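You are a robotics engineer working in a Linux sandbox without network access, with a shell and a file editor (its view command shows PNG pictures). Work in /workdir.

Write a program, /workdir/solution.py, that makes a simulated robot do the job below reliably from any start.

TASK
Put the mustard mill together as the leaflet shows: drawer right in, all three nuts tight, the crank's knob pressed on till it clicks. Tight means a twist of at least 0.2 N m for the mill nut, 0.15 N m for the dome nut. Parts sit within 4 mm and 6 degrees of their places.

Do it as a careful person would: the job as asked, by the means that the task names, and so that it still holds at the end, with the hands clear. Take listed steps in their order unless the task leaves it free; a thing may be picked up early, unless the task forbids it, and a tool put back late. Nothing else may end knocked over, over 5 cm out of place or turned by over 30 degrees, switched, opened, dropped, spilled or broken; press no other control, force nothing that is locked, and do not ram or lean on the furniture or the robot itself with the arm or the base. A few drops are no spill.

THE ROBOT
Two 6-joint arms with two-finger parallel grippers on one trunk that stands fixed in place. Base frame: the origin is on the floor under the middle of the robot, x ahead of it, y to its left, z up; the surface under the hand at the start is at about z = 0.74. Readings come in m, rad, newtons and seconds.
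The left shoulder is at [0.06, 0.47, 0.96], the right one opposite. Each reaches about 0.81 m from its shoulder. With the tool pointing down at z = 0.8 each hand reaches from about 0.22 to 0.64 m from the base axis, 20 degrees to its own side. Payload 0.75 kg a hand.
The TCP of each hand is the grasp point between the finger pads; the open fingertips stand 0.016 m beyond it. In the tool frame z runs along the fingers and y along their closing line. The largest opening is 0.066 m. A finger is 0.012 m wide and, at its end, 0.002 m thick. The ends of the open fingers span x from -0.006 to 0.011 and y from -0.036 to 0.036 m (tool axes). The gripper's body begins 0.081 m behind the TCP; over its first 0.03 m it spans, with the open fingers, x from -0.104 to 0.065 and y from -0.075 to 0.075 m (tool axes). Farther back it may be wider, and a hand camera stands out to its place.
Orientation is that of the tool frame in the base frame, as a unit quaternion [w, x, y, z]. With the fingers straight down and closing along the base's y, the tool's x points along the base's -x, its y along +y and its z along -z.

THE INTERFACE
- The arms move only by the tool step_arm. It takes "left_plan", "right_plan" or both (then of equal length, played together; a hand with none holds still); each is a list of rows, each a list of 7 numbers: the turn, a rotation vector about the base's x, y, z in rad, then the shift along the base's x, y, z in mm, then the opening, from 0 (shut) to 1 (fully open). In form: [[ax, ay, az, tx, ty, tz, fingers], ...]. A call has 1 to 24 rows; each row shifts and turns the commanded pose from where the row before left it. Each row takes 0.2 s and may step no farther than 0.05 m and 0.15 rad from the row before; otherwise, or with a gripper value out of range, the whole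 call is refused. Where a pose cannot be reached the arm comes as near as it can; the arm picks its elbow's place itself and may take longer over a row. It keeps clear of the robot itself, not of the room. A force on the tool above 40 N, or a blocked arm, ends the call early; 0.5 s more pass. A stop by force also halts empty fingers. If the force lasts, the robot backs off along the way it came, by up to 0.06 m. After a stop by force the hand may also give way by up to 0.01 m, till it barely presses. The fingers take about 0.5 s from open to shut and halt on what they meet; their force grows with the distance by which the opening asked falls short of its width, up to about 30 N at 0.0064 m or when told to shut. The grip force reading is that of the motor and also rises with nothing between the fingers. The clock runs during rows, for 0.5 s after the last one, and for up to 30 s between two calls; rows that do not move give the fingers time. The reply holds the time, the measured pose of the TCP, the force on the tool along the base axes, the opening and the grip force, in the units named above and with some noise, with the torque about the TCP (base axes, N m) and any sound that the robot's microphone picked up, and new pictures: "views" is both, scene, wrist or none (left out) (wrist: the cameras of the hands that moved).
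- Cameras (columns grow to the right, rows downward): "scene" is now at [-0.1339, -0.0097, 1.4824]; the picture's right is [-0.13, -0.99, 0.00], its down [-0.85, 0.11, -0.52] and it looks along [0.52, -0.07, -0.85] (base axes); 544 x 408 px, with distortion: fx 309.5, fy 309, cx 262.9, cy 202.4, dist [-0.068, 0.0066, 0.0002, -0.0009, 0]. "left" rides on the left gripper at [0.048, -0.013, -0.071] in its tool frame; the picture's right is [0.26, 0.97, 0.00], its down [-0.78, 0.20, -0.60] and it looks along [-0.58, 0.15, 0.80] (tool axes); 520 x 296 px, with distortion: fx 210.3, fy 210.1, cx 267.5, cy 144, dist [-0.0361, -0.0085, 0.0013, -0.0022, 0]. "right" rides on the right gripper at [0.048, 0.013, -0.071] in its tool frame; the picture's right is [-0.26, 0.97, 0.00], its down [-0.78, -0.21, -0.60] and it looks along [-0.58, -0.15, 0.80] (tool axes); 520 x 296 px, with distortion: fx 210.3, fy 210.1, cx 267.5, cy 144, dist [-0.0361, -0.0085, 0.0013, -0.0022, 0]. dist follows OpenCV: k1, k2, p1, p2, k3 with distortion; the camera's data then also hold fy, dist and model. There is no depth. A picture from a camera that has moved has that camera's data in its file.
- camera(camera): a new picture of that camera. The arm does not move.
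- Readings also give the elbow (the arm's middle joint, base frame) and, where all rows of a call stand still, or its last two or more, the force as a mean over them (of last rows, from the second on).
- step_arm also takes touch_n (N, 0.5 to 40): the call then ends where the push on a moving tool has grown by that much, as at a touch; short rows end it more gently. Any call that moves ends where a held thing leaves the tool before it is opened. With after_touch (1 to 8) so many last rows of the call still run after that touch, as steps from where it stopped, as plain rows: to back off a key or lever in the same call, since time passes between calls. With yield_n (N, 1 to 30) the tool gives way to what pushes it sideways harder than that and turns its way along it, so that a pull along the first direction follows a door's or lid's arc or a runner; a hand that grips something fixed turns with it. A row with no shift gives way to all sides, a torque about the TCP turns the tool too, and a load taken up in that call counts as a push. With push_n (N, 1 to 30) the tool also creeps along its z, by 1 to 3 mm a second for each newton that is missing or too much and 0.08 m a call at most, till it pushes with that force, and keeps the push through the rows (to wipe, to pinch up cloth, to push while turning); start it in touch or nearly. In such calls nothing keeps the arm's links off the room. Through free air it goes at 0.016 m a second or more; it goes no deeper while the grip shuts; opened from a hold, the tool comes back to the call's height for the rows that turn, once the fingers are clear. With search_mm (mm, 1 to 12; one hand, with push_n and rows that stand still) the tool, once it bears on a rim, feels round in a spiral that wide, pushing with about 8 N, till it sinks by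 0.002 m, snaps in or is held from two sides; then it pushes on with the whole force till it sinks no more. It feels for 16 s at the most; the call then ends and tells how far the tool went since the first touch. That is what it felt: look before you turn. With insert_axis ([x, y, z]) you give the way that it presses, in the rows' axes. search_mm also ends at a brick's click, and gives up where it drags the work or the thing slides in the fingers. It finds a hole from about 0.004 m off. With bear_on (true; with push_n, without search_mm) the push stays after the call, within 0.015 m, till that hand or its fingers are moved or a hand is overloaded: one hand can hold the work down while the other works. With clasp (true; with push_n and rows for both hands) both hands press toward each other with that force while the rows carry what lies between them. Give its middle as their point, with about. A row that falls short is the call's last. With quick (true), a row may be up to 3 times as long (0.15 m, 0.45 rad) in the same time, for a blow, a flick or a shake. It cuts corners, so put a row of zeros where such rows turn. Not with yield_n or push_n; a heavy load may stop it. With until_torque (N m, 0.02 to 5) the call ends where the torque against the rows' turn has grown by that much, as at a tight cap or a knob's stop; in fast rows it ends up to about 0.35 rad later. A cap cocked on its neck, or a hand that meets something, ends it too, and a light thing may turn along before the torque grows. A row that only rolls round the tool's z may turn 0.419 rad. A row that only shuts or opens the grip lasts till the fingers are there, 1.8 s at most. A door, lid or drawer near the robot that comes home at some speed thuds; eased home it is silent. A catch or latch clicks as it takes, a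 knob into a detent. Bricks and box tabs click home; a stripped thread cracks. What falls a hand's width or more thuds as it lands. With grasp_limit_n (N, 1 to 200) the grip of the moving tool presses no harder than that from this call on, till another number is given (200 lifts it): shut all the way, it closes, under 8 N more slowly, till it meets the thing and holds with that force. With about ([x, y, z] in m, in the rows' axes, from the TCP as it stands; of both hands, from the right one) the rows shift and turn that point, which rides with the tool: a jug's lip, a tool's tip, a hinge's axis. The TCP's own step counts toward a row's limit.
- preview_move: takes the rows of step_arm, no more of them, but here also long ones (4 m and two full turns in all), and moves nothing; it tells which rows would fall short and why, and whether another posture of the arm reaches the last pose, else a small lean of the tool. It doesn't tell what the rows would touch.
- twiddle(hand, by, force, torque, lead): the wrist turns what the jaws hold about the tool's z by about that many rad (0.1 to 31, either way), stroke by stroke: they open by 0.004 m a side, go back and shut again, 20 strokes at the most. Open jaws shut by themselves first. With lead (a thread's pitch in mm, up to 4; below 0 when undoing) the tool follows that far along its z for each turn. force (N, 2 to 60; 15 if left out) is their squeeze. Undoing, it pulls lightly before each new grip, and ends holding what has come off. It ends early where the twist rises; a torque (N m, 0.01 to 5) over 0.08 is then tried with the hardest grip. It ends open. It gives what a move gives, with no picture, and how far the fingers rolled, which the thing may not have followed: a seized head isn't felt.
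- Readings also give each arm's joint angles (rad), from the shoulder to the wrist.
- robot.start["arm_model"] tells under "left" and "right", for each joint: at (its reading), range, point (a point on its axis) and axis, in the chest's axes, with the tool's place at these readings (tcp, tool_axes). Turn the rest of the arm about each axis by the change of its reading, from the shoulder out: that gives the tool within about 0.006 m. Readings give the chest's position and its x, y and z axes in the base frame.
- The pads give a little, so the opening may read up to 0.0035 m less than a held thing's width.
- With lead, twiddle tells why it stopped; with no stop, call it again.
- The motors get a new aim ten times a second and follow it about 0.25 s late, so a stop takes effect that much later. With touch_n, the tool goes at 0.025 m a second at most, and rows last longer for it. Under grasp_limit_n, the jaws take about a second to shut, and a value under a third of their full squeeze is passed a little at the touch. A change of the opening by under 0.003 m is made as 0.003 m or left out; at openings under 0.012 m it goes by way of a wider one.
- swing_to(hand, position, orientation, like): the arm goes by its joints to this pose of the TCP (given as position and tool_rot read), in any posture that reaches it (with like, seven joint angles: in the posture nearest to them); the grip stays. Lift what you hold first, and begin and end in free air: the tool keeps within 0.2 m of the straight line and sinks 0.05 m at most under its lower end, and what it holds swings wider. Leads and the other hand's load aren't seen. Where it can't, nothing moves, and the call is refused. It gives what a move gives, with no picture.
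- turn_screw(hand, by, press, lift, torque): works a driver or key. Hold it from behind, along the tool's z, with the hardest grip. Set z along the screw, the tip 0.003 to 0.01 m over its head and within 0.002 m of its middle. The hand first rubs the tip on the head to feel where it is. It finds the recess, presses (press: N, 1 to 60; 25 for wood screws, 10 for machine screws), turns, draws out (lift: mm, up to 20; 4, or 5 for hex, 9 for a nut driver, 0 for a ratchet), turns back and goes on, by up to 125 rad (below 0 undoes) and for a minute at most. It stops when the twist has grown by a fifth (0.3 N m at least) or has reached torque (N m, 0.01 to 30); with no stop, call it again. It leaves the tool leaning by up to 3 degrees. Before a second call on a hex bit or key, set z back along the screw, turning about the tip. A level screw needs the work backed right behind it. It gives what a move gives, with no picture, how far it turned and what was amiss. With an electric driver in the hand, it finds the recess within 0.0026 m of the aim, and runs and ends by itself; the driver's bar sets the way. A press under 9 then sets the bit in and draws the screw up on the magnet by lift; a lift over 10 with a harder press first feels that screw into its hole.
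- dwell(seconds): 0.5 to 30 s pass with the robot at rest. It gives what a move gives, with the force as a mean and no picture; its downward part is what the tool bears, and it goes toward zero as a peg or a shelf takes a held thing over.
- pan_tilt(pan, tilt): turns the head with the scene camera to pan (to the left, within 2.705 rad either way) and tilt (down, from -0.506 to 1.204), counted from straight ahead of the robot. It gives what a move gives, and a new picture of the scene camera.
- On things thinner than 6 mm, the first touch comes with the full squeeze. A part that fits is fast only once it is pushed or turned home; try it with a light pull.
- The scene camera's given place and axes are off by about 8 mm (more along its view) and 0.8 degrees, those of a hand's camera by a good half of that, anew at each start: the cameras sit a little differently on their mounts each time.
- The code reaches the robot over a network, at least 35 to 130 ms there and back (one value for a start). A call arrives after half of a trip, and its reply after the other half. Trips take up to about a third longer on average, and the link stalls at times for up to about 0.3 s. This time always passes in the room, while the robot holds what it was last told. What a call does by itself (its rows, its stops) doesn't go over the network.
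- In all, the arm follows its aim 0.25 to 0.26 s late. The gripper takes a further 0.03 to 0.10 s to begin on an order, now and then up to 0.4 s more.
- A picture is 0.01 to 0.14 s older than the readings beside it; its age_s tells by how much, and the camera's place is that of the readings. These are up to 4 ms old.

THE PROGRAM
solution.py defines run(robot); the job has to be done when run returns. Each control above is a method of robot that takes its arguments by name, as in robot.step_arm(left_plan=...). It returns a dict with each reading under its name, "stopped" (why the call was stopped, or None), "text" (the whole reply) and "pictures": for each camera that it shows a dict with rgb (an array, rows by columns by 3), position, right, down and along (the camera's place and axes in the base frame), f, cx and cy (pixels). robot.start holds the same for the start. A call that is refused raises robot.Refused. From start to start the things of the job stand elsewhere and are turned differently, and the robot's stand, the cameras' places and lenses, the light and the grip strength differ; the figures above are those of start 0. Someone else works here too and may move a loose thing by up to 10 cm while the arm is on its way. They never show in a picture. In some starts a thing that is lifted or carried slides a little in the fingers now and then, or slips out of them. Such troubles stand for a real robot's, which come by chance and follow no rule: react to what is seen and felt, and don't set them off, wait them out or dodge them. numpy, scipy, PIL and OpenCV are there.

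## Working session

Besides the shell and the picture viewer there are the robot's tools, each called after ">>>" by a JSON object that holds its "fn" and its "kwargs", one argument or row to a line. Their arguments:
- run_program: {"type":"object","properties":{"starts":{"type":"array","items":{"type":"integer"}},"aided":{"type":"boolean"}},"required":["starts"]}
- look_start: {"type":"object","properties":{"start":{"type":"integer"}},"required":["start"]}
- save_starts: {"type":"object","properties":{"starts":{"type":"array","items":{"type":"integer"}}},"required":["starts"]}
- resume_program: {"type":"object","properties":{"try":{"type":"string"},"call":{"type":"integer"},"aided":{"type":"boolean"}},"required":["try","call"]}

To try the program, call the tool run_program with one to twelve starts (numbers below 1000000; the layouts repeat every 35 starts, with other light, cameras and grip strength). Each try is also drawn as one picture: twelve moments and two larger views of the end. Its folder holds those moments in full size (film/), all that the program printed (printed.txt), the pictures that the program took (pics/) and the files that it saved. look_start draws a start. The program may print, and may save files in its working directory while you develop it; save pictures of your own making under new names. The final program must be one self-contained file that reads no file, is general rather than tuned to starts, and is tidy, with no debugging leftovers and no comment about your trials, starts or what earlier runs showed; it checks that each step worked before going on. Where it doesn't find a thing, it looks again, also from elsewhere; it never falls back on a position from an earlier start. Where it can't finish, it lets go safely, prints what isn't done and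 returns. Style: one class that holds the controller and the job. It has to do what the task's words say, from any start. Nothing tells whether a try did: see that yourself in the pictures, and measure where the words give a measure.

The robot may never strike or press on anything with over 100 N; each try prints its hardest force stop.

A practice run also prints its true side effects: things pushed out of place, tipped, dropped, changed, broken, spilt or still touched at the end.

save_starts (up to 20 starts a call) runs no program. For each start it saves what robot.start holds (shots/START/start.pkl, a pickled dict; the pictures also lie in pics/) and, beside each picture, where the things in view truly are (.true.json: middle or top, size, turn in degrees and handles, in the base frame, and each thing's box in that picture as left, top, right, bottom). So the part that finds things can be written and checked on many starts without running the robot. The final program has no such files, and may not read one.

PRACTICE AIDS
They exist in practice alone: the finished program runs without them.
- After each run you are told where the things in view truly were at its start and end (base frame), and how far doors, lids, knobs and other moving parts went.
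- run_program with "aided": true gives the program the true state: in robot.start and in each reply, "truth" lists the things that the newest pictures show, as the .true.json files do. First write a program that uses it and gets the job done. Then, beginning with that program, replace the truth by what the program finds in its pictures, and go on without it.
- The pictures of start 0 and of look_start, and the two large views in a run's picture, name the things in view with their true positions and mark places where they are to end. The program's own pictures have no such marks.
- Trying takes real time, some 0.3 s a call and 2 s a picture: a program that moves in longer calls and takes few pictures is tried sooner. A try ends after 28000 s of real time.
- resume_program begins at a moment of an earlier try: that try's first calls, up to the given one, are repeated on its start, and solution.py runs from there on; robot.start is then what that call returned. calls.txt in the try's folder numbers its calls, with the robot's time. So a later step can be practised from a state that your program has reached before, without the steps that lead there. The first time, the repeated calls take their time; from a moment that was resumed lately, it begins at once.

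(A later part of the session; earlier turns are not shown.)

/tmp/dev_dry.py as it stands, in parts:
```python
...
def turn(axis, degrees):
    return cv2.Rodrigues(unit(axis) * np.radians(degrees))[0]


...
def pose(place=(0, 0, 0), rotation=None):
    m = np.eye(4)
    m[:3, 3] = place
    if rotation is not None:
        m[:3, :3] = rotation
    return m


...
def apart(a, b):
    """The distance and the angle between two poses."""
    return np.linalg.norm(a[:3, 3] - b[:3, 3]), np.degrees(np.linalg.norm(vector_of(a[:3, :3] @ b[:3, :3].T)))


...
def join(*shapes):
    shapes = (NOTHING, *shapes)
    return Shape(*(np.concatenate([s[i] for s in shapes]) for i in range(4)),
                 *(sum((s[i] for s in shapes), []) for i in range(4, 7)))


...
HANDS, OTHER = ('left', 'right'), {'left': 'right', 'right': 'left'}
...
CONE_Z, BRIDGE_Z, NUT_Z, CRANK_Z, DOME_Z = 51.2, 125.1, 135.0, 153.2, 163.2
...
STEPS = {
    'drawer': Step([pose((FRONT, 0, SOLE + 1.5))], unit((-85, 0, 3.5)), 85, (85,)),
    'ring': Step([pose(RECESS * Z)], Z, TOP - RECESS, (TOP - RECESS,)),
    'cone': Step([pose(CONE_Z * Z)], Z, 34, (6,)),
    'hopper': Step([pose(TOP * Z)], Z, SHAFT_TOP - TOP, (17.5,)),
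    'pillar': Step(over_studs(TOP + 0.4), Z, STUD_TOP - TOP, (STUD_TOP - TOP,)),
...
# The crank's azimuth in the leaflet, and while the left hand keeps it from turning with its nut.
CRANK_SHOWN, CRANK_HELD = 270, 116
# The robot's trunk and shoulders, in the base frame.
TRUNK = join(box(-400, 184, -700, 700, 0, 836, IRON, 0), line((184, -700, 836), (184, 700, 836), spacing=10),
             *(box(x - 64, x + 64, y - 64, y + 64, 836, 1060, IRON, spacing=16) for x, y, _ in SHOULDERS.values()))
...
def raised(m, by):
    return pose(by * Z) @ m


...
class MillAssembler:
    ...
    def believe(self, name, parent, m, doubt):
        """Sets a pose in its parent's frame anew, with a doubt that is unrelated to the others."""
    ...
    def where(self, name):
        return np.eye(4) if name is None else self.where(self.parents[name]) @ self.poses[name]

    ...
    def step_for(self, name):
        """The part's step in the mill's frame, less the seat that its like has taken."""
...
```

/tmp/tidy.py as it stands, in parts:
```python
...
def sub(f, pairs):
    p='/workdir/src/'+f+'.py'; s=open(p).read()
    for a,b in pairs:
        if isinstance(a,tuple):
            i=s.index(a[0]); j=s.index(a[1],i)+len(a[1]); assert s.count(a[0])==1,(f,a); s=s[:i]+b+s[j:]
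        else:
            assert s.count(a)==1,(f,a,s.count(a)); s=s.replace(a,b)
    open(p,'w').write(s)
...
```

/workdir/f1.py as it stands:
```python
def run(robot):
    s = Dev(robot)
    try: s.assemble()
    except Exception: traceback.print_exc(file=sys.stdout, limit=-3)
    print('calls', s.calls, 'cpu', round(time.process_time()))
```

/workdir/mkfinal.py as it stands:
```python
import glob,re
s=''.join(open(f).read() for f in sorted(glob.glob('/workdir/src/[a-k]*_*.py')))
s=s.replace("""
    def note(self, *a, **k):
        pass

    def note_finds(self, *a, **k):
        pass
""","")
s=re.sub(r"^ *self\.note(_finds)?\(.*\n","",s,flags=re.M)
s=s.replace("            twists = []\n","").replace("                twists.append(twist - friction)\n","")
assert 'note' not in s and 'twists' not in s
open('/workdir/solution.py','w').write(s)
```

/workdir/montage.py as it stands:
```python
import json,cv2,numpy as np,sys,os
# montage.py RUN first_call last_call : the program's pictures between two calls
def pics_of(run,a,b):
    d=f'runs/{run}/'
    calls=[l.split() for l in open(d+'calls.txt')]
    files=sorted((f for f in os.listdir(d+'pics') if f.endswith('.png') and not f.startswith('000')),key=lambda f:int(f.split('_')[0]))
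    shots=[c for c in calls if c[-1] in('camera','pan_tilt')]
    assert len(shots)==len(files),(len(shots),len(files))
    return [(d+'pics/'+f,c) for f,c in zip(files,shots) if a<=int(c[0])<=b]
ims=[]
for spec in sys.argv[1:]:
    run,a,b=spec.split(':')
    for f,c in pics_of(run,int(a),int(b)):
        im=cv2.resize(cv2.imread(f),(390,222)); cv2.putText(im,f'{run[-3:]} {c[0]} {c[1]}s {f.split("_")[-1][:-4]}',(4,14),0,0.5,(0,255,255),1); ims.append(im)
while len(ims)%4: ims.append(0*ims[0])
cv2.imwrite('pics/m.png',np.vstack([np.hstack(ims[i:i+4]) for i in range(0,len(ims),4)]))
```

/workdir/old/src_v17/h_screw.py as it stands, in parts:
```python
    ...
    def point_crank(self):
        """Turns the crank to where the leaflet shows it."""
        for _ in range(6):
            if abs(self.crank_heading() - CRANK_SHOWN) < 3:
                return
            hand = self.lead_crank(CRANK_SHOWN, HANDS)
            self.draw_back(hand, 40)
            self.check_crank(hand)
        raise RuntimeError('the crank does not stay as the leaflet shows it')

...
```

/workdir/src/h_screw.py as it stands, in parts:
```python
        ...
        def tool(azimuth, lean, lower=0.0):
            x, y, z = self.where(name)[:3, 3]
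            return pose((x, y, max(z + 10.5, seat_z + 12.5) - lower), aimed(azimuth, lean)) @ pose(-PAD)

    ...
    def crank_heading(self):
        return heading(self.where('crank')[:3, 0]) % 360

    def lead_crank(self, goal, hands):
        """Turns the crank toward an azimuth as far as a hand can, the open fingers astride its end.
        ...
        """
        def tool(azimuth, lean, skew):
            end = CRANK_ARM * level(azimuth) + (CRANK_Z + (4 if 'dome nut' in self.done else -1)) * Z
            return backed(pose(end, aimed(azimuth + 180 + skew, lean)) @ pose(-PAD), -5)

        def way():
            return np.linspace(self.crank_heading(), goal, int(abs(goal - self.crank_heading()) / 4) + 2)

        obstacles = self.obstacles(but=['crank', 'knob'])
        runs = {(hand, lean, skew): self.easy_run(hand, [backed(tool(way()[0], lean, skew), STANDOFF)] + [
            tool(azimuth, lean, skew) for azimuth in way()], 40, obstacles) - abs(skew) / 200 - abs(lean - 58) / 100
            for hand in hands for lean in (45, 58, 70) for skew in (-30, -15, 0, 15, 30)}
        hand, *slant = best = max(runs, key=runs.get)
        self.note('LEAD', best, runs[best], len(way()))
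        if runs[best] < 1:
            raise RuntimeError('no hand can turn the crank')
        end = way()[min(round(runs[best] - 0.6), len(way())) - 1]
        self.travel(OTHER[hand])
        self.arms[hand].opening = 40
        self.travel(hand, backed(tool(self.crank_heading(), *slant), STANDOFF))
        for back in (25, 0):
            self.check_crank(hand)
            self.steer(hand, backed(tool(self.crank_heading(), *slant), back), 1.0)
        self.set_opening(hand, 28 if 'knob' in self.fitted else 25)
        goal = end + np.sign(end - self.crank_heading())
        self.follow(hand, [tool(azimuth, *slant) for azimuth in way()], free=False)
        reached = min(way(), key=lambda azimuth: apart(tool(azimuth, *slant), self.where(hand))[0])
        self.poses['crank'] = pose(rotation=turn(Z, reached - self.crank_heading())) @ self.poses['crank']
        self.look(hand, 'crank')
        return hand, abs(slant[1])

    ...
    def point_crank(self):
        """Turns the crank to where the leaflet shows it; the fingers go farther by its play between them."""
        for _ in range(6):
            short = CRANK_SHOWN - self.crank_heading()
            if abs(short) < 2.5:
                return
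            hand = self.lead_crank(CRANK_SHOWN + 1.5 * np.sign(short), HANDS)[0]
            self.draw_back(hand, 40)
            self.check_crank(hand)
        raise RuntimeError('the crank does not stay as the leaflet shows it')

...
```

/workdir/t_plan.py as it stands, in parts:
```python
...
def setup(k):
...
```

```bash
cd /workdir; grep -n "CRANK_PLAY" src/*.py; cat > /tmp/p19.py <<'E'
exec(open('/tmp/tidy.py').read().split("sub('a_geom'")[0])
sub('h_screw',[
('''        obstacles = self.obstacles(but=['crank', 'knob'])
        runs =''','''        play = FORK_PLAY * np.sign(goal - self.crank_heading()) * ('dome nut' in self.done)
        goal, obstacles = goal + play, self.obstacles(but=['crank', 'knob'])
        runs ='''),
('''        end = way()[min(round(runs[best] - 0.6), len(way())) - 1]
''','''        goal = way()[min(round(runs[best] - 0.6), len(way())) - 1]
'''),
('''        goal = end + np.sign(end - self.crank_heading())
''',''),
('''apart(tool(azimuth, *slant), self.where(hand))[0])
''','''apart(tool(azimuth, *slant), self.where(hand))[0]) - play
'''),
('''        """Turns the crank to where the leaflet shows it; the fingers go farther by its play between them."""
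        for _ in range(6):
            short = CRANK_SHOWN - self.crank_heading()
            if abs(short) < 2.5:
                return
            hand = self.lead_crank(CRANK_SHOWN + 1.5 * np.sign(short), HANDS)[0]
''','''        """Turns the crank to where the leaflet shows it."""
        for _ in range(7):
            if abs(self.crank_heading() - CRANK_SHOWN) < 2.5:
                return
            hand = self.lead_crank(CRANK_SHOWN, HANDS)[0]
'''),
])
sub('d_parts',[('''CRANK_SHOWN, CRANK_HELD = 270, 116
''','''CRANK_SHOWN, CRANK_HELD = 270, 116
FORK_PLAY = 2.5  # degrees by which the crank trails the open fingers that lead it
''')])
E
python3 /tmp/p19.py; sed -n 93,142p src/h_screw.py; grep -n "def look" -A28 src/e_belief.py; cat src/[a-k]*_*.py x_dev.py f1.py > /tmp/dev_dry.py; (BUILD=/tmp/dev_dry.py OMP_NUM_THREADS=1 timeout 560 python3 t_dry.py 2 16 20 0 1 3 4 6 > /tmp/fa.txt &  BUILD=/tmp/dev_dry.py OMP_NUM_THREADS=1 timeout 560 python3 t_dry.py 31 32 26 7 13 14 9 10 > /tmp/fb.txt; wait); cat /tmp/fa.txt /tmp/fb.txt | sed 's/\] [0-9]* .*place [^|]*/] /' | cut -c1-230
```

```text
src/e_belief.py:8:CRANK_PLAY, CRANK_SWING = doubt_of(pose(5 * Z), (1, 3, 4), 0.05), doubt_of(np.eye(4), (0.2, 0.3, 4), 0.05)
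src/e_belief.py:201:            self.loosen('crank', CRANK_SWING if 'dome nut' in self.done else CRANK_PLAY)
src/g_handle.py:281:            self.believe(name, 'mill', self.where(name) @ CRANK_DROOP, 3 * CRANK_PLAY + doubt_of(np.eye(4), 0, 1))
    def crank_heading(self):
        return heading(self.where('crank')[:3, 0]) % 360

    def lead_crank(self, goal, hands):
        """Turns the crank toward an azimuth as far as a hand can, the open fingers astride its end.

        Gives that hand, and by how many degrees it stands skew to the crank.
        """
        def tool(azimuth, lean, skew):
            end = CRANK_ARM * level(azimuth) + (CRANK_Z + (4 if 'dome nut' in self.done else -1)) * Z
            return backed(pose(end, aimed(azimuth + 180 + skew, lean)) @ pose(-PAD), -5)

        def way():
            return np.linspace(self.crank_heading(), goal, int(abs(goal - self.crank_heading()) / 4) + 2)

        play = FORK_PLAY * np.sign(goal - self.crank_heading()) * ('dome nut' in self.done)
        goal, obstacles = goal + play, self.obstacles(but=['crank', 'knob'])
        runs = {(hand, lean, skew): self.easy_run(hand, [backed(tool(way()[0], lean, skew), STANDOFF)] + [
            tool(azimuth, lean, skew) for azimuth in way()], 40, obstacles) - abs(skew) / 200 - abs(lean - 58) / 100
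            for hand in hands for lean in (45, 58, 70) for skew in (-30, -15, 0, 15, 30)}
        hand, *slant = best = max(runs, key=runs.get)
        self.note('LEAD', best, runs[best], len(way()))
        if runs[best] < 1:
            raise RuntimeError('no hand can turn the crank')
        goal = way()[min(round(runs[best] - 0.6), len(way())) - 1]
        self.travel(OTHER[hand])
        self.arms[hand].opening = 40
        self.travel(hand, backed(tool(self.crank_heading(), *slant), STANDOFF))
        for back in (25, 0):
            self.check_crank(hand)
            self.steer(hand, backed(tool(self.crank_heading(), *slant), back), 1.0)
        self.set_opening(hand, 28 if 'knob' in self.fitted else 25)
        self.follow(hand, [tool(azimuth, *slant) for azimuth in way()], free=False)
        reached = min(way(), key=lambda azimuth: apart(tool(azimuth, *slant), self.where(hand))[0]) - play
        self.poses['crank'] = pose(rotation=turn(Z, reached - self.crank_heading())) @ self.poses['crank']
        self.look(hand, 'crank')
        return hand, abs(slant[1])

    def hold_crank(self):
        """Leaves the left hand astride the crank's end; it is set anew if it stands too skew or has stopped short."""
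        for attempt in range(4):
            hand, skew = self.lead_crank(CRANK_HELD + 2 * attempt, ['left'] if self.crank_heading() < 150 else HANDS)
            if hand == 'left' and skew < 20 and abs(self.crank_heading() - CRANK_HELD) < 20:
                return
            self.draw_back(hand, 40)
        self.lead_crank(CRANK_HELD, ['left'])

    def crank_looks_red(self):
        """Whether the last picture is red where the crank is thought to be; the leaflet's lines can feign its edges."""
        picture = self.view.picture
197:    def look(self, hand, *names):
198-        """Takes a picture and measures what the hand holds, the mill and the things named; gives those seen."""
199-        picture = self.snap(hand)
200-        if 'crank' in names and 'crank' in self.fitted:
201-            self.loosen('crank', CRANK_SWING if 'dome nut' in self.done else CRANK_PLAY)
202-        seen = {name for name in (self.arms[hand].load or hand, 'mill', 'board', *names)
203-                if self.observe(hand, picture, name, names)}
204-        over = inverse(self.where('board'))
205-        self.view = View(picture, over @ self.where(hand + ' camera'), moved(self.hands_in_view(hand), over))
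206-        return seen
2 [ 510 -117] |lead r45,30:16/15|lead l45,0:3/2|arc r45:90|lead l45,-30:18/40|lead r70,30:17/25|lead r45,0:12/11|press r[285, 0]:1.4 37s OK
16 [ 510 -167] |lead r58,30:14/13|lead l58,0:3/2|arc r0:125|lead r45,30:17/40|lead r70,30:17/26|lead r45,0:13/12|press r[30, 0]:1.0 44s OK
20 [ 410 -167] |lead r58,15:16/15|lead l45,0:3/2|arc r30:130|lead r45,15:22/40|lead r70,30:12/21|lead r45,0:13/12|press r[30, 0]:0.7 47s OK
0 [510 -67] |lead l45,0:13/12|arc r50:95|lead l45,0:18/41|lead r45,-30:19/26|lead r45,0:11/10|press r[30, 15]:2.7 36s OK
1 [560 -17] |lead l70,15:4/3|arc r50:85|lead l45,0:20/41|lead r45,-15:25/24|press r[30, 25]:4.5 32s OK
3 [510 -67] |lead l45,0:16/15|arc r50:95|lead l45,0:18/41|lead r45,-30:19/26|lead r45,0:11/10|press r[30, 15]:2.7 35s OK
4 [560 -17] |lead l45,0:16/15|arc r50:70|lead l45,0:20/41|lead r45,-15:25/24|press r[30, 25]:4.5 31s OK
6 [ 460 -117] |lead l45,0:11/10|arc r45:110|lead r45,30:20/41|lead r70,30:16/24|lead r70,-15:12/11|press r[30, 0]:0.8 39s OK
31 [ 510 -167] |lead l58,30:4/3|lead l58,0:3/2|arc r0:125|lead r45,30:17/40|lead r70,30:17/26|lead r45,0:13/12|press r[30, 0]:1.0 36s OK
32 [460 -17] |lead l70,15:4/3|arc r35:115|lead l45,0:22/41|lead r45,-30:17/22|lead r45,0:9/8|press r[255, 0]:2.3 40s OK
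26 [560 -67] |lead l45,0:16/15|arc r50:80|lead l45,0:16/41|lead r45,0:29/28|press r[30, 25]:3.8 32s OK
7 [510 -17] |lead l45,0:14/13|arc r50:85|lead l45,0:21/41|lead r45,0:24/23|press r[45, 15]:3.4 37s OK
13 [510 -67] |lead l45,0:13/12|arc r50:95|lead l45,0:18/41|lead r45,-30:19/26|lead r45,0:11/10|press r[30, 15]:2.7 34s OK
14 [560 -17] |lead l70,15:4/3|arc r50:85|lead l45,0:20/41|lead r45,-15:25/24|press r[30, 25]:4.5 31s OK
9 [560 -17] |lead l70,15:4/3|arc r50:85|lead l45,0:20/41|lead r45,-15:25/24|press r[30, 25]:4.5 29s OK
10 [560 -17] |lead l45,0:16/15|arc r50:70|lead l45,0:20/41|lead r45,-15:25/24|press r[30, 25]:4.5 33s OK
```

```bash
cd /workdir; cat > t_fork2.py <<'E'
import sys; ks=list(map(int,sys.argv[1:])); sys.argv=['y']; src=open('/workdir/t_dry.py').read().split('for k in ks:')[0]; K=ks; exec(src)
for k in K:
    out=[]
    for mode,a in [('hold',a) for a in (60,90,200,240,290,330)]+[('point',a) for a in (255,266,274,280,295)]:
        s=setup(k); s.ev=[]
        for n in ('drawer','ring','cone','hopper','pillar 1','pillar 2','bridge','mill nut 1','mill nut 2','crank','dome nut')+('knob',)*(mode=='point'):
            m=s.step_for(n).seats[0]
            if 'mill nut' in n: m=raised(m,NUT_Z-m[2,3])
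            if n=='crank': m=pose(CRANK_Z*Z,turn(Z,a))
            if n=='knob': s.believe(n,'crank',STEPS['knob'].seats[0],np.eye(6))
            else: s.believe(n,None,m,np.eye(6))
            s.fitted.append(n)
            if mode=='point': s.done.append(n)
        try: (s.hold_crank if mode=='hold' else s.point_crank)(); r=f'{s.crank_heading():.0f}'
        except RuntimeError as e: r='FAIL '+str(e)[:12]
        out.append(f'{a}>{r}({len(s.ev)})')
    print(k,s.axis[:2].astype(int),' '.join(out),flush=True)
E
(BUILD=/tmp/dev_dry.py OMP_NUM_THREADS=1 timeout 560 python3 t_fork2.py 0 1 2 6 7 > /tmp/fa.txt &  BUILD=/tmp/dev_dry.py OMP_NUM_THREADS=1 timeout 560 python3 t_fork2.py 16 20 26 32 > /tmp/fb.txt; wait); cat /tmp/fa.txt /tmp/fb.txt
```

```text
0 [510 -67] 60>60(5) 90>116(1) 200>118(2) 240>118(2) 290>FAIL no hand can (5) 330>FAIL no hand can (1) 255>270(1) 266>270(1) 274>270(1) 280>270(1) 295>FAIL no hand can (1)
1 [560 -17] 60>60(5) 90>116(1) 200>118(2) 240>118(2) 290>FAIL no hand can (1) 330>FAIL no hand can (1) 255>270(1) 266>270(1) 274>270(1) 280>270(1) 295>FAIL no hand can (1)
2 [ 510 -117] 60>FAIL no hand can (1) 90>116(1) 200>118(2) 240>120(3) 290>FAIL no hand can (5) 330>FAIL no hand can (1) 255>270(1) 266>270(1) 274>270(1) 280>270(1) 295>270(1)
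6 [ 460 -117] 60>60(5) 90>116(1) 200>118(2) 240>120(3) 290>122(4) 330>FAIL no hand can (1) 255>270(1) 266>270(1) 274>270(1) 280>270(1) 295>270(1)
7 [510 -17] 60>60(5) 90>116(1) 200>120(1) 240>118(2) 290>FAIL no hand can (5) 330>FAIL no hand can (1) 255>270(1) 266>270(1) 274>270(1) 280>270(1) 295>FAIL no hand can (1)
16 [ 510 -167] 60>FAIL no hand can (1) 90>105(1) 200>118(2) 240>120(3) 290>FAIL no hand can (5) 330>FAIL no hand can (1) 255>270(1) 266>270(1) 274>270(1) 280>270(1) 295>270(1)
20 [ 410 -167] 60>60(5) 90>116(1) 200>118(2) 240>120(3) 290>122(4) 330>FAIL no hand can (5) 255>270(1) 266>270(1) 274>270(1) 280>270(1) 295>270(1)
26 [560 -67] 60>FAIL no hand can (1) 90>116(1) 200>118(2) 240>118(2) 290>FAIL no hand can (1) 330>FAIL no hand can (1) 255>270(1) 266>270(1) 274>270(1) 280>270(1) 295>FAIL no hand can (1)
32 [460 -17] 60>60(5) 90>112(1) 200>118(2) 240>122(2) 290>FAIL no hand can (5) 330>FAIL no hand can (1) 255>270(1) 266>270(1) 274>270(1) 280>270(1) 295>270(1)
```

```bash
cd /workdir; python3 mkfinal.py; python3 lint.py solution.py 120 | grep -v "unused local"; cp solution.py final_e.py; cp -r src old/src_v18; diff final_d.py final_e.py; python3 -c "import ast;ast.parse(open('solution.py').read())"; grep -nE "note\(|truth|open\(" solution.py; md5sum solution.py
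```

```text
unused globals []
unused attrs ['__init__', 'assemble']
long lines []
800a801
> FORK_PLAY = 2.5  # degrees by which the crank trails the open fingers that lead it
1740c1741,1744
<         """Turns the crank toward an azimuth as far as a hand can, the open fingers astride its end; gives that hand."""
---
>         """Turns the crank toward an azimuth as far as a hand can, the open fingers astride its end.
> 
>         Gives that hand, and by how many degrees it stands skew to the crank.
>         """
1748c1752,1753
<         obstacles = self.obstacles(but=['crank', 'knob'])
---
>         play = FORK_PLAY * np.sign(goal - self.crank_heading()) * ('dome nut' in self.done)
>         goal, obstacles = goal + play, self.obstacles(but=['crank', 'knob'])
1755c1760
<         end = way()[min(round(runs[best] - 0.6), len(way())) - 1]
---
>         goal = way()[min(round(runs[best] - 0.6), len(way())) - 1]
1763d1767
<         goal = end + np.sign(end - self.crank_heading())
1765c1769
<         reached = min(way(), key=lambda azimuth: apart(tool(azimuth, *slant), self.where(hand))[0])
---
>         reached = min(way(), key=lambda azimuth: apart(tool(azimuth, *slant), self.where(hand))[0]) - play
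1768c1772,1781
<         return hand
---
>         return hand, abs(slant[1])
> 
>     def hold_crank(self):
>         """Leaves the left hand astride the crank's end; it is set anew if it stands too skew or has stopped short."""
>         for attempt in range(4):
>             hand, skew = self.lead_crank(CRANK_HELD + 2 * attempt, ['left'] if self.crank_heading() < 150 else HANDS)
>             if hand == 'left' and skew < 20 and abs(self.crank_heading() - CRANK_HELD) < 20:
>                 return
>             self.draw_back(hand, 40)
>         self.lead_crank(CRANK_HELD, ['left'])
1789,1790c1802,1803
<         for _ in range(6):
<             if abs(self.crank_heading() - CRANK_SHOWN) < 3:
---
>         for _ in range(7):
>             if abs(self.crank_heading() - CRANK_SHOWN) < 2.5:
1792c1805
<             hand = self.lead_crank(CRANK_SHOWN, HANDS)
---
>             hand = self.lead_crank(CRANK_SHOWN, HANDS)[0]
2017c2030
<             self.lead_crank(CRANK_HELD, ['left'])
---
>             self.hold_crank()
a5d3c90820d9b5917c6b37a0059aa3c0  solution.py
```

>>> {"fn": "run_program", "kwargs": {
  "starts": [212,221,226,230,241,213,217,227,232,235,239,242]
}}

```text
start 212: the program ran to its end; ended at 2239 s after 1268 calls; force stops 0; side effects: none; picture: runs/059_start212/film.png
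truly, at the start (base frame, m): mill drawer middle [0.333, 0.064, 0.766], turned -17.0 degrees; grinding ring middle [0.32, -0.259, 0.761], turned -144.0 degrees; grinding cone middle [0.582, -0.463, 0.809], turned 24.0 degrees; brass hopper middle [0.539, 0.059, 0.773], turned 174.0 degrees; black pillar middle [0.563, -0.4, 0.777], turned -3.0 degrees; black pillar middle [0.689, -0.361, 0.769], turned 140.0 degrees; mill bridge middle [0.46, 0.173, 0.76], turned -90.0 degrees; red crank middle [0.329, 0.183, 0.766], turned 13.0 degrees; mill nut middle [0.486, -0.314, 0.755], turned 44.0 degrees; mill nut middle [0.468, -0.458, 0.755], turned 171.0 degrees; dome nut middle [0.409, -0.344, 0.757], turned -18.0 degrees; crank knob middle [0.349, -0.401, 0.761], turned 75.0 degrees; mill body middle [0.482, -0.117, 0.821], turned -90.0 degrees; mill work board middle [0.44, -0.117, 0.752], turned -90.0 degrees
truly, at the end (base frame, m): mill drawer middle [0.486, -0.116, 0.778], turned -90.0 degrees; grinding ring middle [0.511, -0.116, 0.82], turned 82.0 degrees; grinding cone middle [0.51, -0.115, 0.86], turned -162.0 degrees; brass hopper middle [0.511, -0.115, 0.84], turned 128.0 degrees; black pillar middle [0.511, -0.171, 0.844], turned 5.0 degrees; black pillar middle [0.51, -0.062, 0.844], turned -74.0 degrees; mill bridge middle [0.511, -0.116, 0.878], turned -90.0 degrees; red crank middle [0.511, -0.154, 0.914], turned -90.0 degrees; mill nut middle [0.51, -0.062, 0.89], turned -34.0 degrees; mill nut middle [0.511, -0.17, 0.89], turned -60.0 degrees; dome nut middle [0.51, -0.115, 0.921], turned 145.0 degrees; crank knob middle [0.511, -0.193, 0.928], turned -137.0 degrees
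Trouble: the mill nut 2 is not on its thread.
The mustard mill is put together.

start 221: the program ran to its end; ended at 2135 s after 1187 calls; force stops 0; side effects: none; picture: runs/059_start221/film.png
truly, at the start (base frame, m): mill drawer middle [0.337, 0.054, 0.766], turned 175.0 degrees; grinding ring middle [0.33, -0.133, 0.761], turned -50.0 degrees; grinding cone middle [0.316, -0.386, 0.809], turned -79.0 degrees; brass hopper middle [0.548, 0.145, 0.773], turned -14.0 degrees; black pillar middle [0.718, -0.374, 0.769], turned 109.0 degrees; black pillar middle [0.572, -0.346, 0.777], turned -26.0 degrees; mill bridge middle [0.46, 0.173, 0.76], turned -90.0 degrees; red crank middle [0.338, 0.214, 0.765], turned -16.0 degrees; mill nut middle [0.46, -0.303, 0.755], turned 176.0 degrees; mill nut middle [0.49, -0.453, 0.755], turned 43.0 degrees; dome nut middle [0.368, -0.396, 0.757], turned 155.0 degrees; crank knob middle [0.304, -0.447, 0.761], turned -12.0 degrees; mill body middle [0.482, -0.117, 0.821], turned -90.0 degrees; mill work board middle [0.44, -0.117, 0.752], turned -90.0 degrees; mustard mill leaflet middle [0.756, -0.062, 0.873], turned -94.0 degrees
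truly, at the end (base frame, m): mill drawer middle [0.486, -0.115, 0.778], turned -90.0 degrees; grinding ring middle [0.511, -0.117, 0.82], turned -6.0 degrees; grinding cone middle [0.511, -0.116, 0.86], turned -38.0 degrees; brass hopper middle [0.511, -0.116, 0.84], turned -68.0 degrees; black pillar middle [0.511, -0.063, 0.844], turned -161.0 degrees; black pillar middle [0.51, -0.17, 0.844], turned 2.0 degrees; mill bridge middle [0.51, -0.117, 0.878], turned -91.0 degrees; red crank middle [0.509, -0.154, 0.914], turned -92.0 degrees; mill nut middle [0.51, -0.062, 0.89], turned 95.0 degrees; mill nut middle [0.511, -0.17, 0.89], turned 24.0 degrees; dome nut middle [0.511, -0.116, 0.921], turned 156.0 degrees; crank knob middle [0.508, -0.194, 0.928], turned -167.0 degrees
The mustard mill is put together.

start 226: the program ran to its end; ended at 2422 s after 1322 calls; force stops 0; side effects: none; picture: runs/059_start226/film.png
truly, at the start (base frame, m): mill drawer middle [0.321, 0.022, 0.766], turned 172.0 degrees; grinding ring middle [0.341, -0.227, 0.761], turned -150.0 degrees; grinding cone middle [0.448, -0.474, 0.809], turned -179.0 degrees; brass hopper middle [0.557, 0.138, 0.773], turned 18.0 degrees; black pillar middle [0.52, -0.307, 0.777], turned 71.0 degrees; black pillar middle [0.583, -0.442, 0.777], turned 22.0 degrees; mill bridge middle [0.46, 0.123, 0.76], turned -90.0 degrees; red crank middle [0.356, 0.176, 0.761], turned 40.0 degrees; mill nut middle [0.406, -0.336, 0.755], turned -90.0 degrees; mill nut middle [0.473, -0.401, 0.755], turned 71.0 degrees; dome nut middle [0.373, -0.378, 0.757], turned 13.0 degrees; crank knob middle [0.31, -0.42, 0.761], turned 52.0 degrees; mill body middle [0.482, -0.167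, 0.821], turned -90.0 degrees; mill work board middle [0.44, -0.167, 0.752], turned -90.0 degrees
truly, at the end (base frame, m): mill drawer middle [0.485, -0.167, 0.778], turned -91.0 degrees; grinding ring middle [0.51, -0.166, 0.82], turned -89.0 degrees; grinding cone middle [0.51, -0.167, 0.86], turned 22.0 degrees; brass hopper middle [0.511, -0.165, 0.84], turned -44.0 degrees; black pillar middle [0.511, -0.113, 0.844], turned 89.0 degrees; black pillar middle [0.511, -0.221, 0.844], turned 111.0 degrees; mill bridge middle [0.51, -0.167, 0.878], turned 90.0 degrees; red crank middle [0.509, -0.205, 0.914], turned -92.0 degrees; mill nut middle [0.51, -0.113, 0.89], turned -57.0 degrees; mill nut middle [0.51, -0.221, 0.89], turned 77.0 degrees; dome nut middle [0.51, -0.167, 0.921], turned 102.0 degrees; crank knob middle [0.508, -0.244, 0.928], turned -136.0 degrees; steel tray middle [0.51, 0.605, 0.751], turned -90.0 degrees
Trouble: the left arm stopped in row 5 (left hand): the held thing left the tool; the commanded pose is now the measured one.
Trouble: the right arm stopped in row 4 (right hand): the held thing left the tool; the commanded pose is now the measured one.
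The mustard mill is put together.

start 230: the program ran to its end; ended at 5490 s after 1989 calls; force stops 0; side effects: none; picture: runs/059_start230/film.png
truly, at the start (base frame, m): mill drawer middle [0.271, -0.023, 0.766], turned 93.0 degrees; grinding ring middle [0.221, -0.146, 0.761], turned 176.0 degrees; grinding cone middle [0.221, -0.272, 0.809], turned 109.0 degrees; brass hopper middle [0.437, 0.014, 0.773], turned 166.0 degrees; black pillar middle [0.457, -0.348, 0.777], turned 69.0 degrees; black pillar middle [0.48, -0.429, 0.777], turned 65.0 degrees; mill bridge middle [0.36, 0.123, 0.76], turned -90.0 degrees; red crank middle [0.292, 0.18, 0.765], turned -109.0 degrees; mill nut middle [0.391, -0.395, 0.755], turned -111.0 degrees; mill nut middle [0.383, -0.48, 0.755], turned -140.0 degrees; dome nut middle [0.307, -0.401, 0.757], turned 99.0 degrees; crank knob middle [0.269, -0.494, 0.761], turned -26.0 degrees; mill body middle [0.382, -0.167, 0.821], turned -90.0 degrees; mill work board middle [0.34, -0.167, 0.752], turned -90.0 degrees; mustard mill leaflet middle [0.637, -0.126, 0.873], turned -87.0 degrees
truly, at the end (base frame, m): mill drawer middle [0.271, -0.023, 0.766], turned 93.0 degrees; grinding ring middle [0.221, -0.146, 0.761], turned 176.0 degrees; grinding cone middle [0.221, -0.272, 0.809], turned 109.0 degrees; brass hopper middle [0.437, 0.014, 0.773], turned 166.0 degrees; black pillar middle [0.457, -0.348, 0.777], turned 69.0 degrees; black pillar middle [0.48, -0.429, 0.777], turned 65.0 degrees; mill bridge middle [0.36, 0.123, 0.76], turned -90.0 degrees; red crank middle [0.292, 0.18, 0.765], turned -109.0 degrees; mill nut middle [0.391, -0.395, 0.755], turned -111.0 degrees; mill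 nut middle [0.383, -0.48, 0.755], turned -140.0 degrees; dome nut middle [0.307, -0.401, 0.757], turned 99.0 degrees; crank knob middle [0.269, -0.494, 0.761], turned -26.0 degrees; steel tray middle [0.41, 0.605, 0.751], turned -90.0 degrees
Trouble: the ring cannot be found.
Trouble: the ring cannot be found.
Trouble: the ring cannot be found.
Trouble: the ring cannot be found.
Trouble: the right arm has no clear way.
Trouble: the ring cannot be found.
Trouble: the right arm has no clear way.
Trouble: the ring cannot be found.
Trouble: the ring cannot be found.
Trouble: the right arm fell short.
Stopped, as the trouble lasts. Not done: drawer, hopper, crank, bridge, ring, knob, mill nut 1, mill nut 2, cone, pillar 1, pillar 2, dome nut.
Trouble: the right arm has no clear way.
Trouble: the right arm has no clear way.
Trouble: the right arm stopped in row 5 (right hand): the arm was blocked; the commanded pose is now the measured one.

start 241: the program ran to its end; ended at 2006 s after 1088 calls; force stops 0; side effects: none; picture: runs/059_start241/film.png
truly, at the start (base frame, m): mill drawer middle [0.348, -0.005, 0.766], turned 12.0 degrees; grinding ring middle [0.405, -0.328, 0.761], turned -179.0 degrees; grinding cone middle [0.307, -0.255, 0.809], turned 11.0 degrees; brass hopper middle [0.525, -0.002, 0.773], turned -90.0 degrees; black pillar middle [0.571, -0.472, 0.777], turned -14.0 degrees; black pillar middle [0.55, -0.325, 0.777], turned 135.0 degrees; mill bridge middle [0.46, 0.123, 0.76], turned -90.0 degrees; red crank middle [0.369, 0.167, 0.766], turned 75.0 degrees; mill nut middle [0.484, -0.327, 0.755], turned -88.0 degrees; mill nut middle [0.408, -0.435, 0.755], turned -114.0 degrees; dome nut middle [0.322, -0.412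, 0.757], turned -1.0 degrees; crank knob middle [0.359, -0.497, 0.761], turned -83.0 degrees; mill work board middle [0.44, -0.167, 0.752], turned -90.0 degrees; mill body middle [0.482, -0.167, 0.821], turned -90.0 degrees
truly, at the end (base frame, m): mill drawer middle [0.486, -0.167, 0.778], turned -90.0 degrees; grinding ring middle [0.51, -0.167, 0.82], turned 32.0 degrees; grinding cone middle [0.51, -0.166, 0.86], turned 78.0 degrees; brass hopper middle [0.511, -0.167, 0.84], turned -118.0 degrees; black pillar middle [0.51, -0.113, 0.844], turned 20.0 degrees; black pillar middle [0.51, -0.221, 0.844], turned 151.0 degrees; mill bridge middle [0.51, -0.166, 0.878], turned -90.0 degrees; red crank middle [0.51, -0.205, 0.914], turned -91.0 degrees; mill nut middle [0.51, -0.113, 0.89], turned 134.0 degrees; mill nut middle [0.51, -0.221, 0.89], turned -91.0 degrees; dome nut middle [0.51, -0.166, 0.921], turned 10.0 degrees; crank knob middle [0.509, -0.245, 0.928], turned -138.0 degrees; steel tray middle [0.51, 0.605, 0.751], turned -90.0 degrees
The mustard mill is put together.

start 213: the program ran to its end; ended at 2151 s after 1212 calls; force stops 0; side effects: none; picture: runs/059_start213/film.png
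truly, at the start (base frame, m): mill drawer middle [0.347, 0.089, 0.766], turned 49.0 degrees; grinding ring middle [0.316, -0.121, 0.761], turned 43.0 degrees; grinding cone middle [0.524, -0.384, 0.809], turned 52.0 degrees; brass hopper middle [0.551, 0.232, 0.773], turned -31.0 degrees; black pillar middle [0.563, -0.299, 0.777], turned 134.0 degrees; black pillar middle [0.668, -0.338, 0.769], turned 165.0 degrees; mill bridge middle [0.46, 0.223, 0.76], turned -90.0 degrees; red crank middle [0.356, 0.229, 0.765], turned 162.0 degrees; mill nut middle [0.417, -0.277, 0.755], turned 47.0 degrees; mill nut middle [0.398, -0.394, 0.755], turned -31.0 degrees; dome nut middle [0.365, -0.252, 0.757], turned 114.0 degrees; crank knob middle [0.295, -0.403, 0.761], turned 23.0 degrees; mill body middle [0.482, -0.067, 0.821], turned -90.0 degrees; mill work board middle [0.44, -0.067, 0.752], turned -90.0 degrees
truly, at the end (base frame, m): mill drawer middle [0.487, -0.066, 0.778], turned -90.0 degrees; grinding ring middle [0.511, -0.066, 0.82], turned -30.0 degrees; grinding cone middle [0.511, -0.066, 0.86], turned -101.0 degrees; brass hopper middle [0.511, -0.065, 0.84], turned -107.0 degrees; black pillar middle [0.511, -0.12, 0.844], turned -106.0 degrees; black pillar middle [0.511, -0.012, 0.844], turned -75.0 degrees; mill bridge middle [0.511, -0.066, 0.878], turned -90.0 degrees; red crank middle [0.512, -0.104, 0.914], turned -88.0 degrees; mill nut middle [0.511, -0.013, 0.89], turned -34.0 degrees; mill nut middle [0.511, -0.121, 0.89], turned -64.0 degrees; dome nut middle [0.511, -0.066, 0.921], turned 60.0 degrees; crank knob middle [0.513, -0.144, 0.928], turned 150.0 degrees
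Trouble: the grip missed the crank.
The mustard mill is put together.

start 217: the program ran to its end; ended at 2120 s after 1203 calls; force stops 0; side effects: none; picture: runs/059_start217/film.png
truly, at the start (base frame, m): mill drawer middle [0.371, 0.156, 0.766], turned 102.0 degrees; grinding ring middle [0.337, 0.015, 0.761], turned -114.0 degrees; grinding cone middle [0.499, -0.156, 0.809], turned -124.0 degrees; brass hopper middle [0.544, 0.16, 0.773], turned 115.0 degrees; black pillar middle [0.569, -0.169, 0.777], turned 162.0 degrees; black pillar middle [0.593, -0.279, 0.777], turned -25.0 degrees; mill bridge middle [0.46, 0.273, 0.76], turned -90.0 degrees; red crank middle [0.351, 0.325, 0.761], turned 33.0 degrees; mill nut middle [0.484, -0.257, 0.755], turned 169.0 degrees; mill nut middle [0.467, -0.365, 0.755], turned 131.0 degrees; dome nut middle [0.296, -0.227, 0.757], turned 114.0 degrees; crank knob middle [0.437, -0.305, 0.761], turned 6.0 degrees; mill body middle [0.482, -0.017, 0.821], turned -90.0 degrees; mill work board middle [0.44, -0.017, 0.752], turned -90.0 degrees; mustard mill leaflet middle [0.748, -0.011, 0.873], turned -83.0 degrees
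truly, at the end (base frame, m): mill drawer middle [0.489, -0.013, 0.778], turned -86.0 degrees; grinding ring middle [0.514, -0.011, 0.82], turned 160.0 degrees; grinding cone middle [0.513, -0.011, 0.86], turned -101.0 degrees; brass hopper middle [0.515, -0.011, 0.84], turned 164.0 degrees; black pillar middle [0.509, 0.043, 0.844], turned -89.0 degrees; black pillar middle [0.516, -0.065, 0.844], turned 4.0 degrees; mill bridge middle [0.513, -0.011, 0.878], turned -87.0 degrees; red crank middle [0.514, -0.049, 0.914], turned -88.0 degrees; mill nut middle [0.516, -0.065, 0.89], turned 121.0 degrees; mill nut middle [0.51, 0.043, 0.89], turned 116.0 degrees; dome nut middle [0.513, -0.011, 0.921], turned 41.0 degrees; crank knob middle [0.515, -0.089, 0.928], turned -141.0 degrees
The mustard mill is put together.

start 227: the program ran to its end; ended at 2125 s after 1237 calls; force stops 0; side effects: none; picture: runs/059_start227/film.png
truly, at the start (base frame, m): mill drawer middle [0.436, 0.124, 0.766], turned -89.0 degrees; grinding ring middle [0.561, -0.163, 0.761], turned 163.0 degrees; grinding cone middle [0.361, -0.311, 0.809], turned -166.0 degrees; brass hopper middle [0.575, 0.148, 0.773], turned -90.0 degrees; black pillar middle [0.626, -0.219, 0.777], turned 26.0 degrees; black pillar middle [0.637, -0.27, 0.777], turned 103.0 degrees; mill bridge middle [0.51, 0.273, 0.76], turned -90.0 degrees; red crank middle [0.409, 0.322, 0.761], turned 52.0 degrees; mill nut middle [0.52, -0.229, 0.755], turned 46.0 degrees; mill nut middle [0.471, -0.342, 0.755], turned -93.0 degrees; dome nut middle [0.38, -0.254, 0.757], turned 168.0 degrees; crank knob middle [0.374, -0.366, 0.761], turned 54.0 degrees; mill work board middle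 [0.49, -0.017, 0.752], turned -90.0 degrees; mill body middle [0.532, -0.017, 0.821], turned -90.0 degrees
truly, at the end (base frame, m): mill drawer middle [0.537, -0.018, 0.778], turned -90.0 degrees; grinding ring middle [0.561, -0.016, 0.82], turned 160.0 degrees; grinding cone middle [0.561, -0.017, 0.86], turned -43.0 degrees; brass hopper middle [0.562, -0.016, 0.84], turned -59.0 degrees; black pillar middle [0.56, -0.071, 0.844], turned 131.0 degrees; black pillar middle [0.561, 0.037, 0.844], turned 137.0 degrees; mill bridge middle [0.561, -0.017, 0.878], turned -91.0 degrees; red crank middle [0.56, -0.055, 0.914], turned -91.0 degrees; mill nut middle [0.56, -0.071, 0.89], turned 90.0 degrees; mill nut middle [0.561, 0.037, 0.89], turned 24.0 degrees; dome nut middle [0.561, -0.017, 0.921], turned -161.0 degrees; crank knob middle [0.559, -0.095, 0.928], turned -154.0 degrees
The mustard mill is put together.

start 232: the program ran to its end; ended at 1948 s after 1209 calls; force stops 0; side effects: none; picture: runs/059_start232/film.png
truly, at the start (base frame, m): mill drawer middle [0.414, 0.133, 0.766], turned -90.0 degrees; grinding ring middle [0.534, -0.237, 0.761], turned 5.0 degrees; grinding cone middle [0.633, -0.365, 0.809], turned -116.0 degrees; brass hopper middle [0.575, 0.148, 0.773], turned -90.0 degrees; black pillar middle [0.644, -0.202, 0.777], turned 62.0 degrees; black pillar middle [0.711, -0.272, 0.769], turned 86.0 degrees; mill bridge middle [0.51, 0.273, 0.76], turned -90.0 degrees; red crank middle [0.421, 0.314, 0.765], turned -164.0 degrees; mill nut middle [0.456, -0.162, 0.755], turned 179.0 degrees; mill nut middle [0.46, -0.269, 0.755], turned -10.0 degrees; dome nut middle [0.403, -0.108, 0.757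], turned -30.0 degrees; crank knob middle [0.365, -0.269, 0.761], turned 48.0 degrees; mill work board middle [0.49, -0.017, 0.752], turned -90.0 degrees; mill body middle [0.532, -0.017, 0.821], turned -90.0 degrees
truly, at the end (base frame, m): mill drawer middle [0.537, -0.018, 0.778], turned -90.0 degrees; grinding ring middle [0.561, -0.017, 0.82], turned -56.0 degrees; grinding cone middle [0.561, -0.017, 0.86], turned -43.0 degrees; brass hopper middle [0.561, -0.016, 0.84], turned -75.0 degrees; black pillar middle [0.561, -0.071, 0.844], turned 92.0 degrees; black pillar middle [0.562, 0.037, 0.844], turned 148.0 degrees; mill bridge middle [0.561, -0.017, 0.878], turned -90.0 degrees; red crank middle [0.56, -0.055, 0.914], turned -91.0 degrees; mill nut middle [0.561, 0.037, 0.89], turned -157.0 degrees; mill nut middle [0.561, -0.071, 0.89], turned -104.0 degrees; dome nut middle [0.561, -0.017, 0.921], turned 140.0 degrees; crank knob middle [0.559, -0.095, 0.928], turned -150.0 degrees
The mustard mill is put together.

start 235: the program ran to its end; ended at 2259 s after 1328 calls; force stops 0; side effects: none; picture: runs/059_start235/film.png
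truly, at the start (base frame, m): mill drawer middle [0.414, 0.133, 0.766], turned -90.0 degrees; grinding ring middle [0.373, 0.037, 0.761], turned 154.0 degrees; grinding cone middle [0.442, -0.197, 0.809], turned -31.0 degrees; brass hopper middle [0.575, 0.148, 0.773], turned -90.0 degrees; black pillar middle [0.587, -0.21, 0.777], turned 72.0 degrees; black pillar middle [0.615, -0.165, 0.777], turned 91.0 degrees; mill bridge middle [0.51, 0.273, 0.76], turned -90.0 degrees; red crank middle [0.421, 0.222, 0.761], turned 26.0 degrees; mill nut middle [0.487, -0.266, 0.755], turned -47.0 degrees; mill nut middle [0.536, -0.297, 0.755], turned 177.0 degrees; dome nut middle [0.405, -0.138, 0.757], turned -21.0 degrees; crank knob middle [0.35, -0.28, 0.761], turned 59.0 degrees; mill work board middle [0.49, -0.017, 0.752], turned -90.0 degrees; mill body middle [0.532, -0.017, 0.821], turned -90.0 degrees
truly, at the end (base frame, m): mill drawer middle [0.537, -0.017, 0.778], turned -89.0 degrees; grinding ring middle [0.562, -0.017, 0.82], turned 100.0 degrees; grinding cone middle [0.561, -0.016, 0.86], turned 18.0 degrees; brass hopper middle [0.562, -0.018, 0.84], turned -57.0 degrees; black pillar middle [0.561, -0.071, 0.844], turned 70.0 degrees; black pillar middle [0.561, 0.037, 0.844], turned 62.0 degrees; mill bridge middle [0.561, -0.017, 0.878], turned -91.0 degrees; red crank middle [0.562, -0.055, 0.914], turned -89.0 degrees; mill nut middle [0.561, -0.071, 0.89], turned 16.0 degrees; mill nut middle [0.561, 0.037, 0.89], turned 116.0 degrees; dome nut middle [0.561, -0.016, 0.921], turned 179.0 degrees; crank knob middle [0.562, -0.094, 0.928], turned -133.0 degrees
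Trouble: the ring does not go in.
Trouble: the right arm stopped in row 5 (right hand): the held thing left the tool; the commanded pose is now the measured one.
The mustard mill is put together.

start 239: the program ran to its end; ended at 2270 s after 1325 calls; force stops 0; side effects: none; picture: runs/059_start239/film.png
truly, at the start (base frame, m): mill drawer middle [0.387, 0.13, 0.766], turned 145.0 degrees; grinding ring middle [0.369, -0.165, 0.761], turned -15.0 degrees; grinding cone middle [0.355, -0.291, 0.809], turned -91.0 degrees; brass hopper middle [0.596, 0.233, 0.773], turned -25.0 degrees; black pillar middle [0.696, -0.309, 0.769], turned -162.0 degrees; black pillar middle [0.594, -0.206, 0.777], turned 110.0 degrees; mill bridge middle [0.51, 0.223, 0.76], turned -90.0 degrees; red crank middle [0.367, 0.265, 0.761], turned -111.0 degrees; mill nut middle [0.459, -0.351, 0.755], turned 48.0 degrees; mill nut middle [0.551, -0.378, 0.755], turned -156.0 degrees; dome nut middle [0.424, -0.26, 0.757], turned -172.0 degrees; crank knob middle [0.415, -0.372, 0.765], turned -90.0 degrees; mill work board middle [0.49, -0.067, 0.752], turned -90.0 degrees; mill body middle [0.532, -0.067, 0.821], turned -90.0 degrees
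truly, at the end (base frame, m): mill drawer middle [0.537, -0.066, 0.778], turned -90.0 degrees; grinding ring middle [0.561, -0.066, 0.82], turned -48.0 degrees; grinding cone middle [0.561, -0.066, 0.86], turned -102.0 degrees; brass hopper middle [0.561, -0.065, 0.84], turned -41.0 degrees; black pillar middle [0.561, -0.013, 0.844], turned -118.0 degrees; black pillar middle [0.561, -0.121, 0.844], turned 124.0 degrees; mill bridge middle [0.561, -0.067, 0.878], turned -90.0 degrees; red crank middle [0.561, -0.105, 0.914], turned -90.0 degrees; mill nut middle [0.561, -0.013, 0.89], turned 165.0 degrees; mill nut middle [0.561, -0.121, 0.89], turned 147.0 degrees; dome nut middle [0.561, -0.066, 0.921], turned -109.0 degrees; crank knob middle [0.561, -0.144, 0.928], turned 14.0 degrees
Trouble: the drawer is not where it was.
Trouble: the mill nut 2 is not where it was.
The mustard mill is put together.

start 242: the program ran to its end; ended at 2115 s after 1117 calls; force stops 0; side effects: none; picture: runs/059_start242/film.png
truly, at the start (base frame, m): mill drawer middle [0.314, 0.133, 0.766], turned -90.0 degrees; grinding ring middle [0.285, 0.029, 0.761], turned -179.0 degrees; grinding cone middle [0.433, -0.187, 0.809], turned 125.0 degrees; brass hopper middle [0.482, 0.2, 0.773], turned -5.0 degrees; black pillar middle [0.529, -0.215, 0.777], turned 72.0 degrees; black pillar middle [0.5, -0.298, 0.777], turned -58.0 degrees; mill bridge middle [0.41, 0.273, 0.76], turned -90.0 degrees; red crank middle [0.324, 0.277, 0.766], turned -146.0 degrees; mill nut middle [0.379, -0.227, 0.755], turned 80.0 degrees; mill nut middle [0.469, -0.337, 0.755], turned -172.0 degrees; dome nut middle [0.284, -0.255, 0.757], turned -109.0 degrees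; crank knob middle [0.346, -0.365, 0.761], turned 104.0 degrees; mill body middle [0.432, -0.017, 0.821], turned -90.0 degrees; mill work board middle [0.39, -0.017, 0.752], turned -90.0 degrees; mustard mill leaflet middle [0.699, -0.065, 0.873], turned -101.0 degrees
truly, at the end (base frame, m): mill drawer middle [0.437, -0.017, 0.778], turned -90.0 degrees; grinding ring middle [0.462, -0.016, 0.82], turned 78.0 degrees; grinding cone middle [0.461, -0.015, 0.86], turned -41.0 degrees; brass hopper middle [0.462, -0.017, 0.84], turned -89.0 degrees; black pillar middle [0.46, 0.038, 0.844], turned 170.0 degrees; black pillar middle [0.461, -0.069, 0.844], turned 75.0 degrees; mill bridge middle [0.461, -0.016, 0.878], turned 90.0 degrees; red crank middle [0.462, -0.054, 0.914], turned -88.0 degrees; mill nut middle [0.461, -0.07, 0.89], turned 168.0 degrees; mill nut middle [0.461, 0.038, 0.89], turned 150.0 degrees; dome nut middle [0.461, -0.015, 0.921], turned -107.0 degrees; crank knob middle [0.463, -0.093, 0.928], turned -141.0 degrees
The mustard mill is put together.
```

```bash
cd /workdir; md5sum solution.py final_e.py; grep -n dwell runs/059_start230/calls.txt; tail -32 runs/059_start230/calls.txt | tr '\n' ';'; python3 montage.py 059_start230:0:62; ls -d runs/*start20 runs/*start55 runs/*start125 runs/*start160 2>/dev/null
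```

```text
a5d3c90820d9b5917c6b37a0059aa3c0  solution.py
a5d3c90820d9b5917c6b37a0059aa3c0  final_e.py
268:268 784.8 s dwell
476:476 1351.3 s dwell
696:696 1956.6 s dwell
916:916 2572.0 s dwell
1101:1101 3084.7 s dwell
1319:1319 3677.0 s dwell
1376:1376 3827.7 s dwell
1603:1603 4455.8 s dwell
1818:1818 5071.6 s dwell
1964:1964 5456.8 s dwell
1970:1970 5468.5 s dwell
1974:1974 5473.1 s dwell
1979:1979 5479.0 s dwell
1985:1985 5486.9 s dwell
1958 5439.6 s camera;1959 5443.2 s step_arm;1960 5446.4 s step_arm;1961 5446.5 s camera;1962 5452.8 s step_arm;1963 5455.2 s step_arm;1964 5456.8 s dwell;1965 5457.6 s swing_to;1966 5461.1 s step_arm;1967 5464.4 s step_arm;1968 5465.2 s swing_to;1969 5466.0 s swing_to;1970 5468.5 s dwell;1971 5469.3 s swing_to;1972 5470.0 s swing_to;1973 5470.8 s swing_to;1974 5473.1 s dwell;1975 5473.9 s swing_to;1976 5474.6 s swing_to;1977 5475.5 s swing_to;1978 5477.5 s step_arm;1979 5479.0 s dwell;1980 5479.8 s swing_to;1981 5480.5 s swing_to;1982 5481.4 s swing_to;1983 5484.6 s step_arm;1984 5485.4 s swing_to;1985 5486.9 s dwell;1986 5487.7 s swing_to;1987 5488.5 s swing_to;1988 5489.2 s swing_to;1989 5490.0 s swing_to;runs/011_start20
runs/035_start20
runs/037_start20
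runs/038_start20
runs/039_start55
runs/040_start55
runs/041_start55
runs/048_start55
runs/051_start125
runs/055_start160
```

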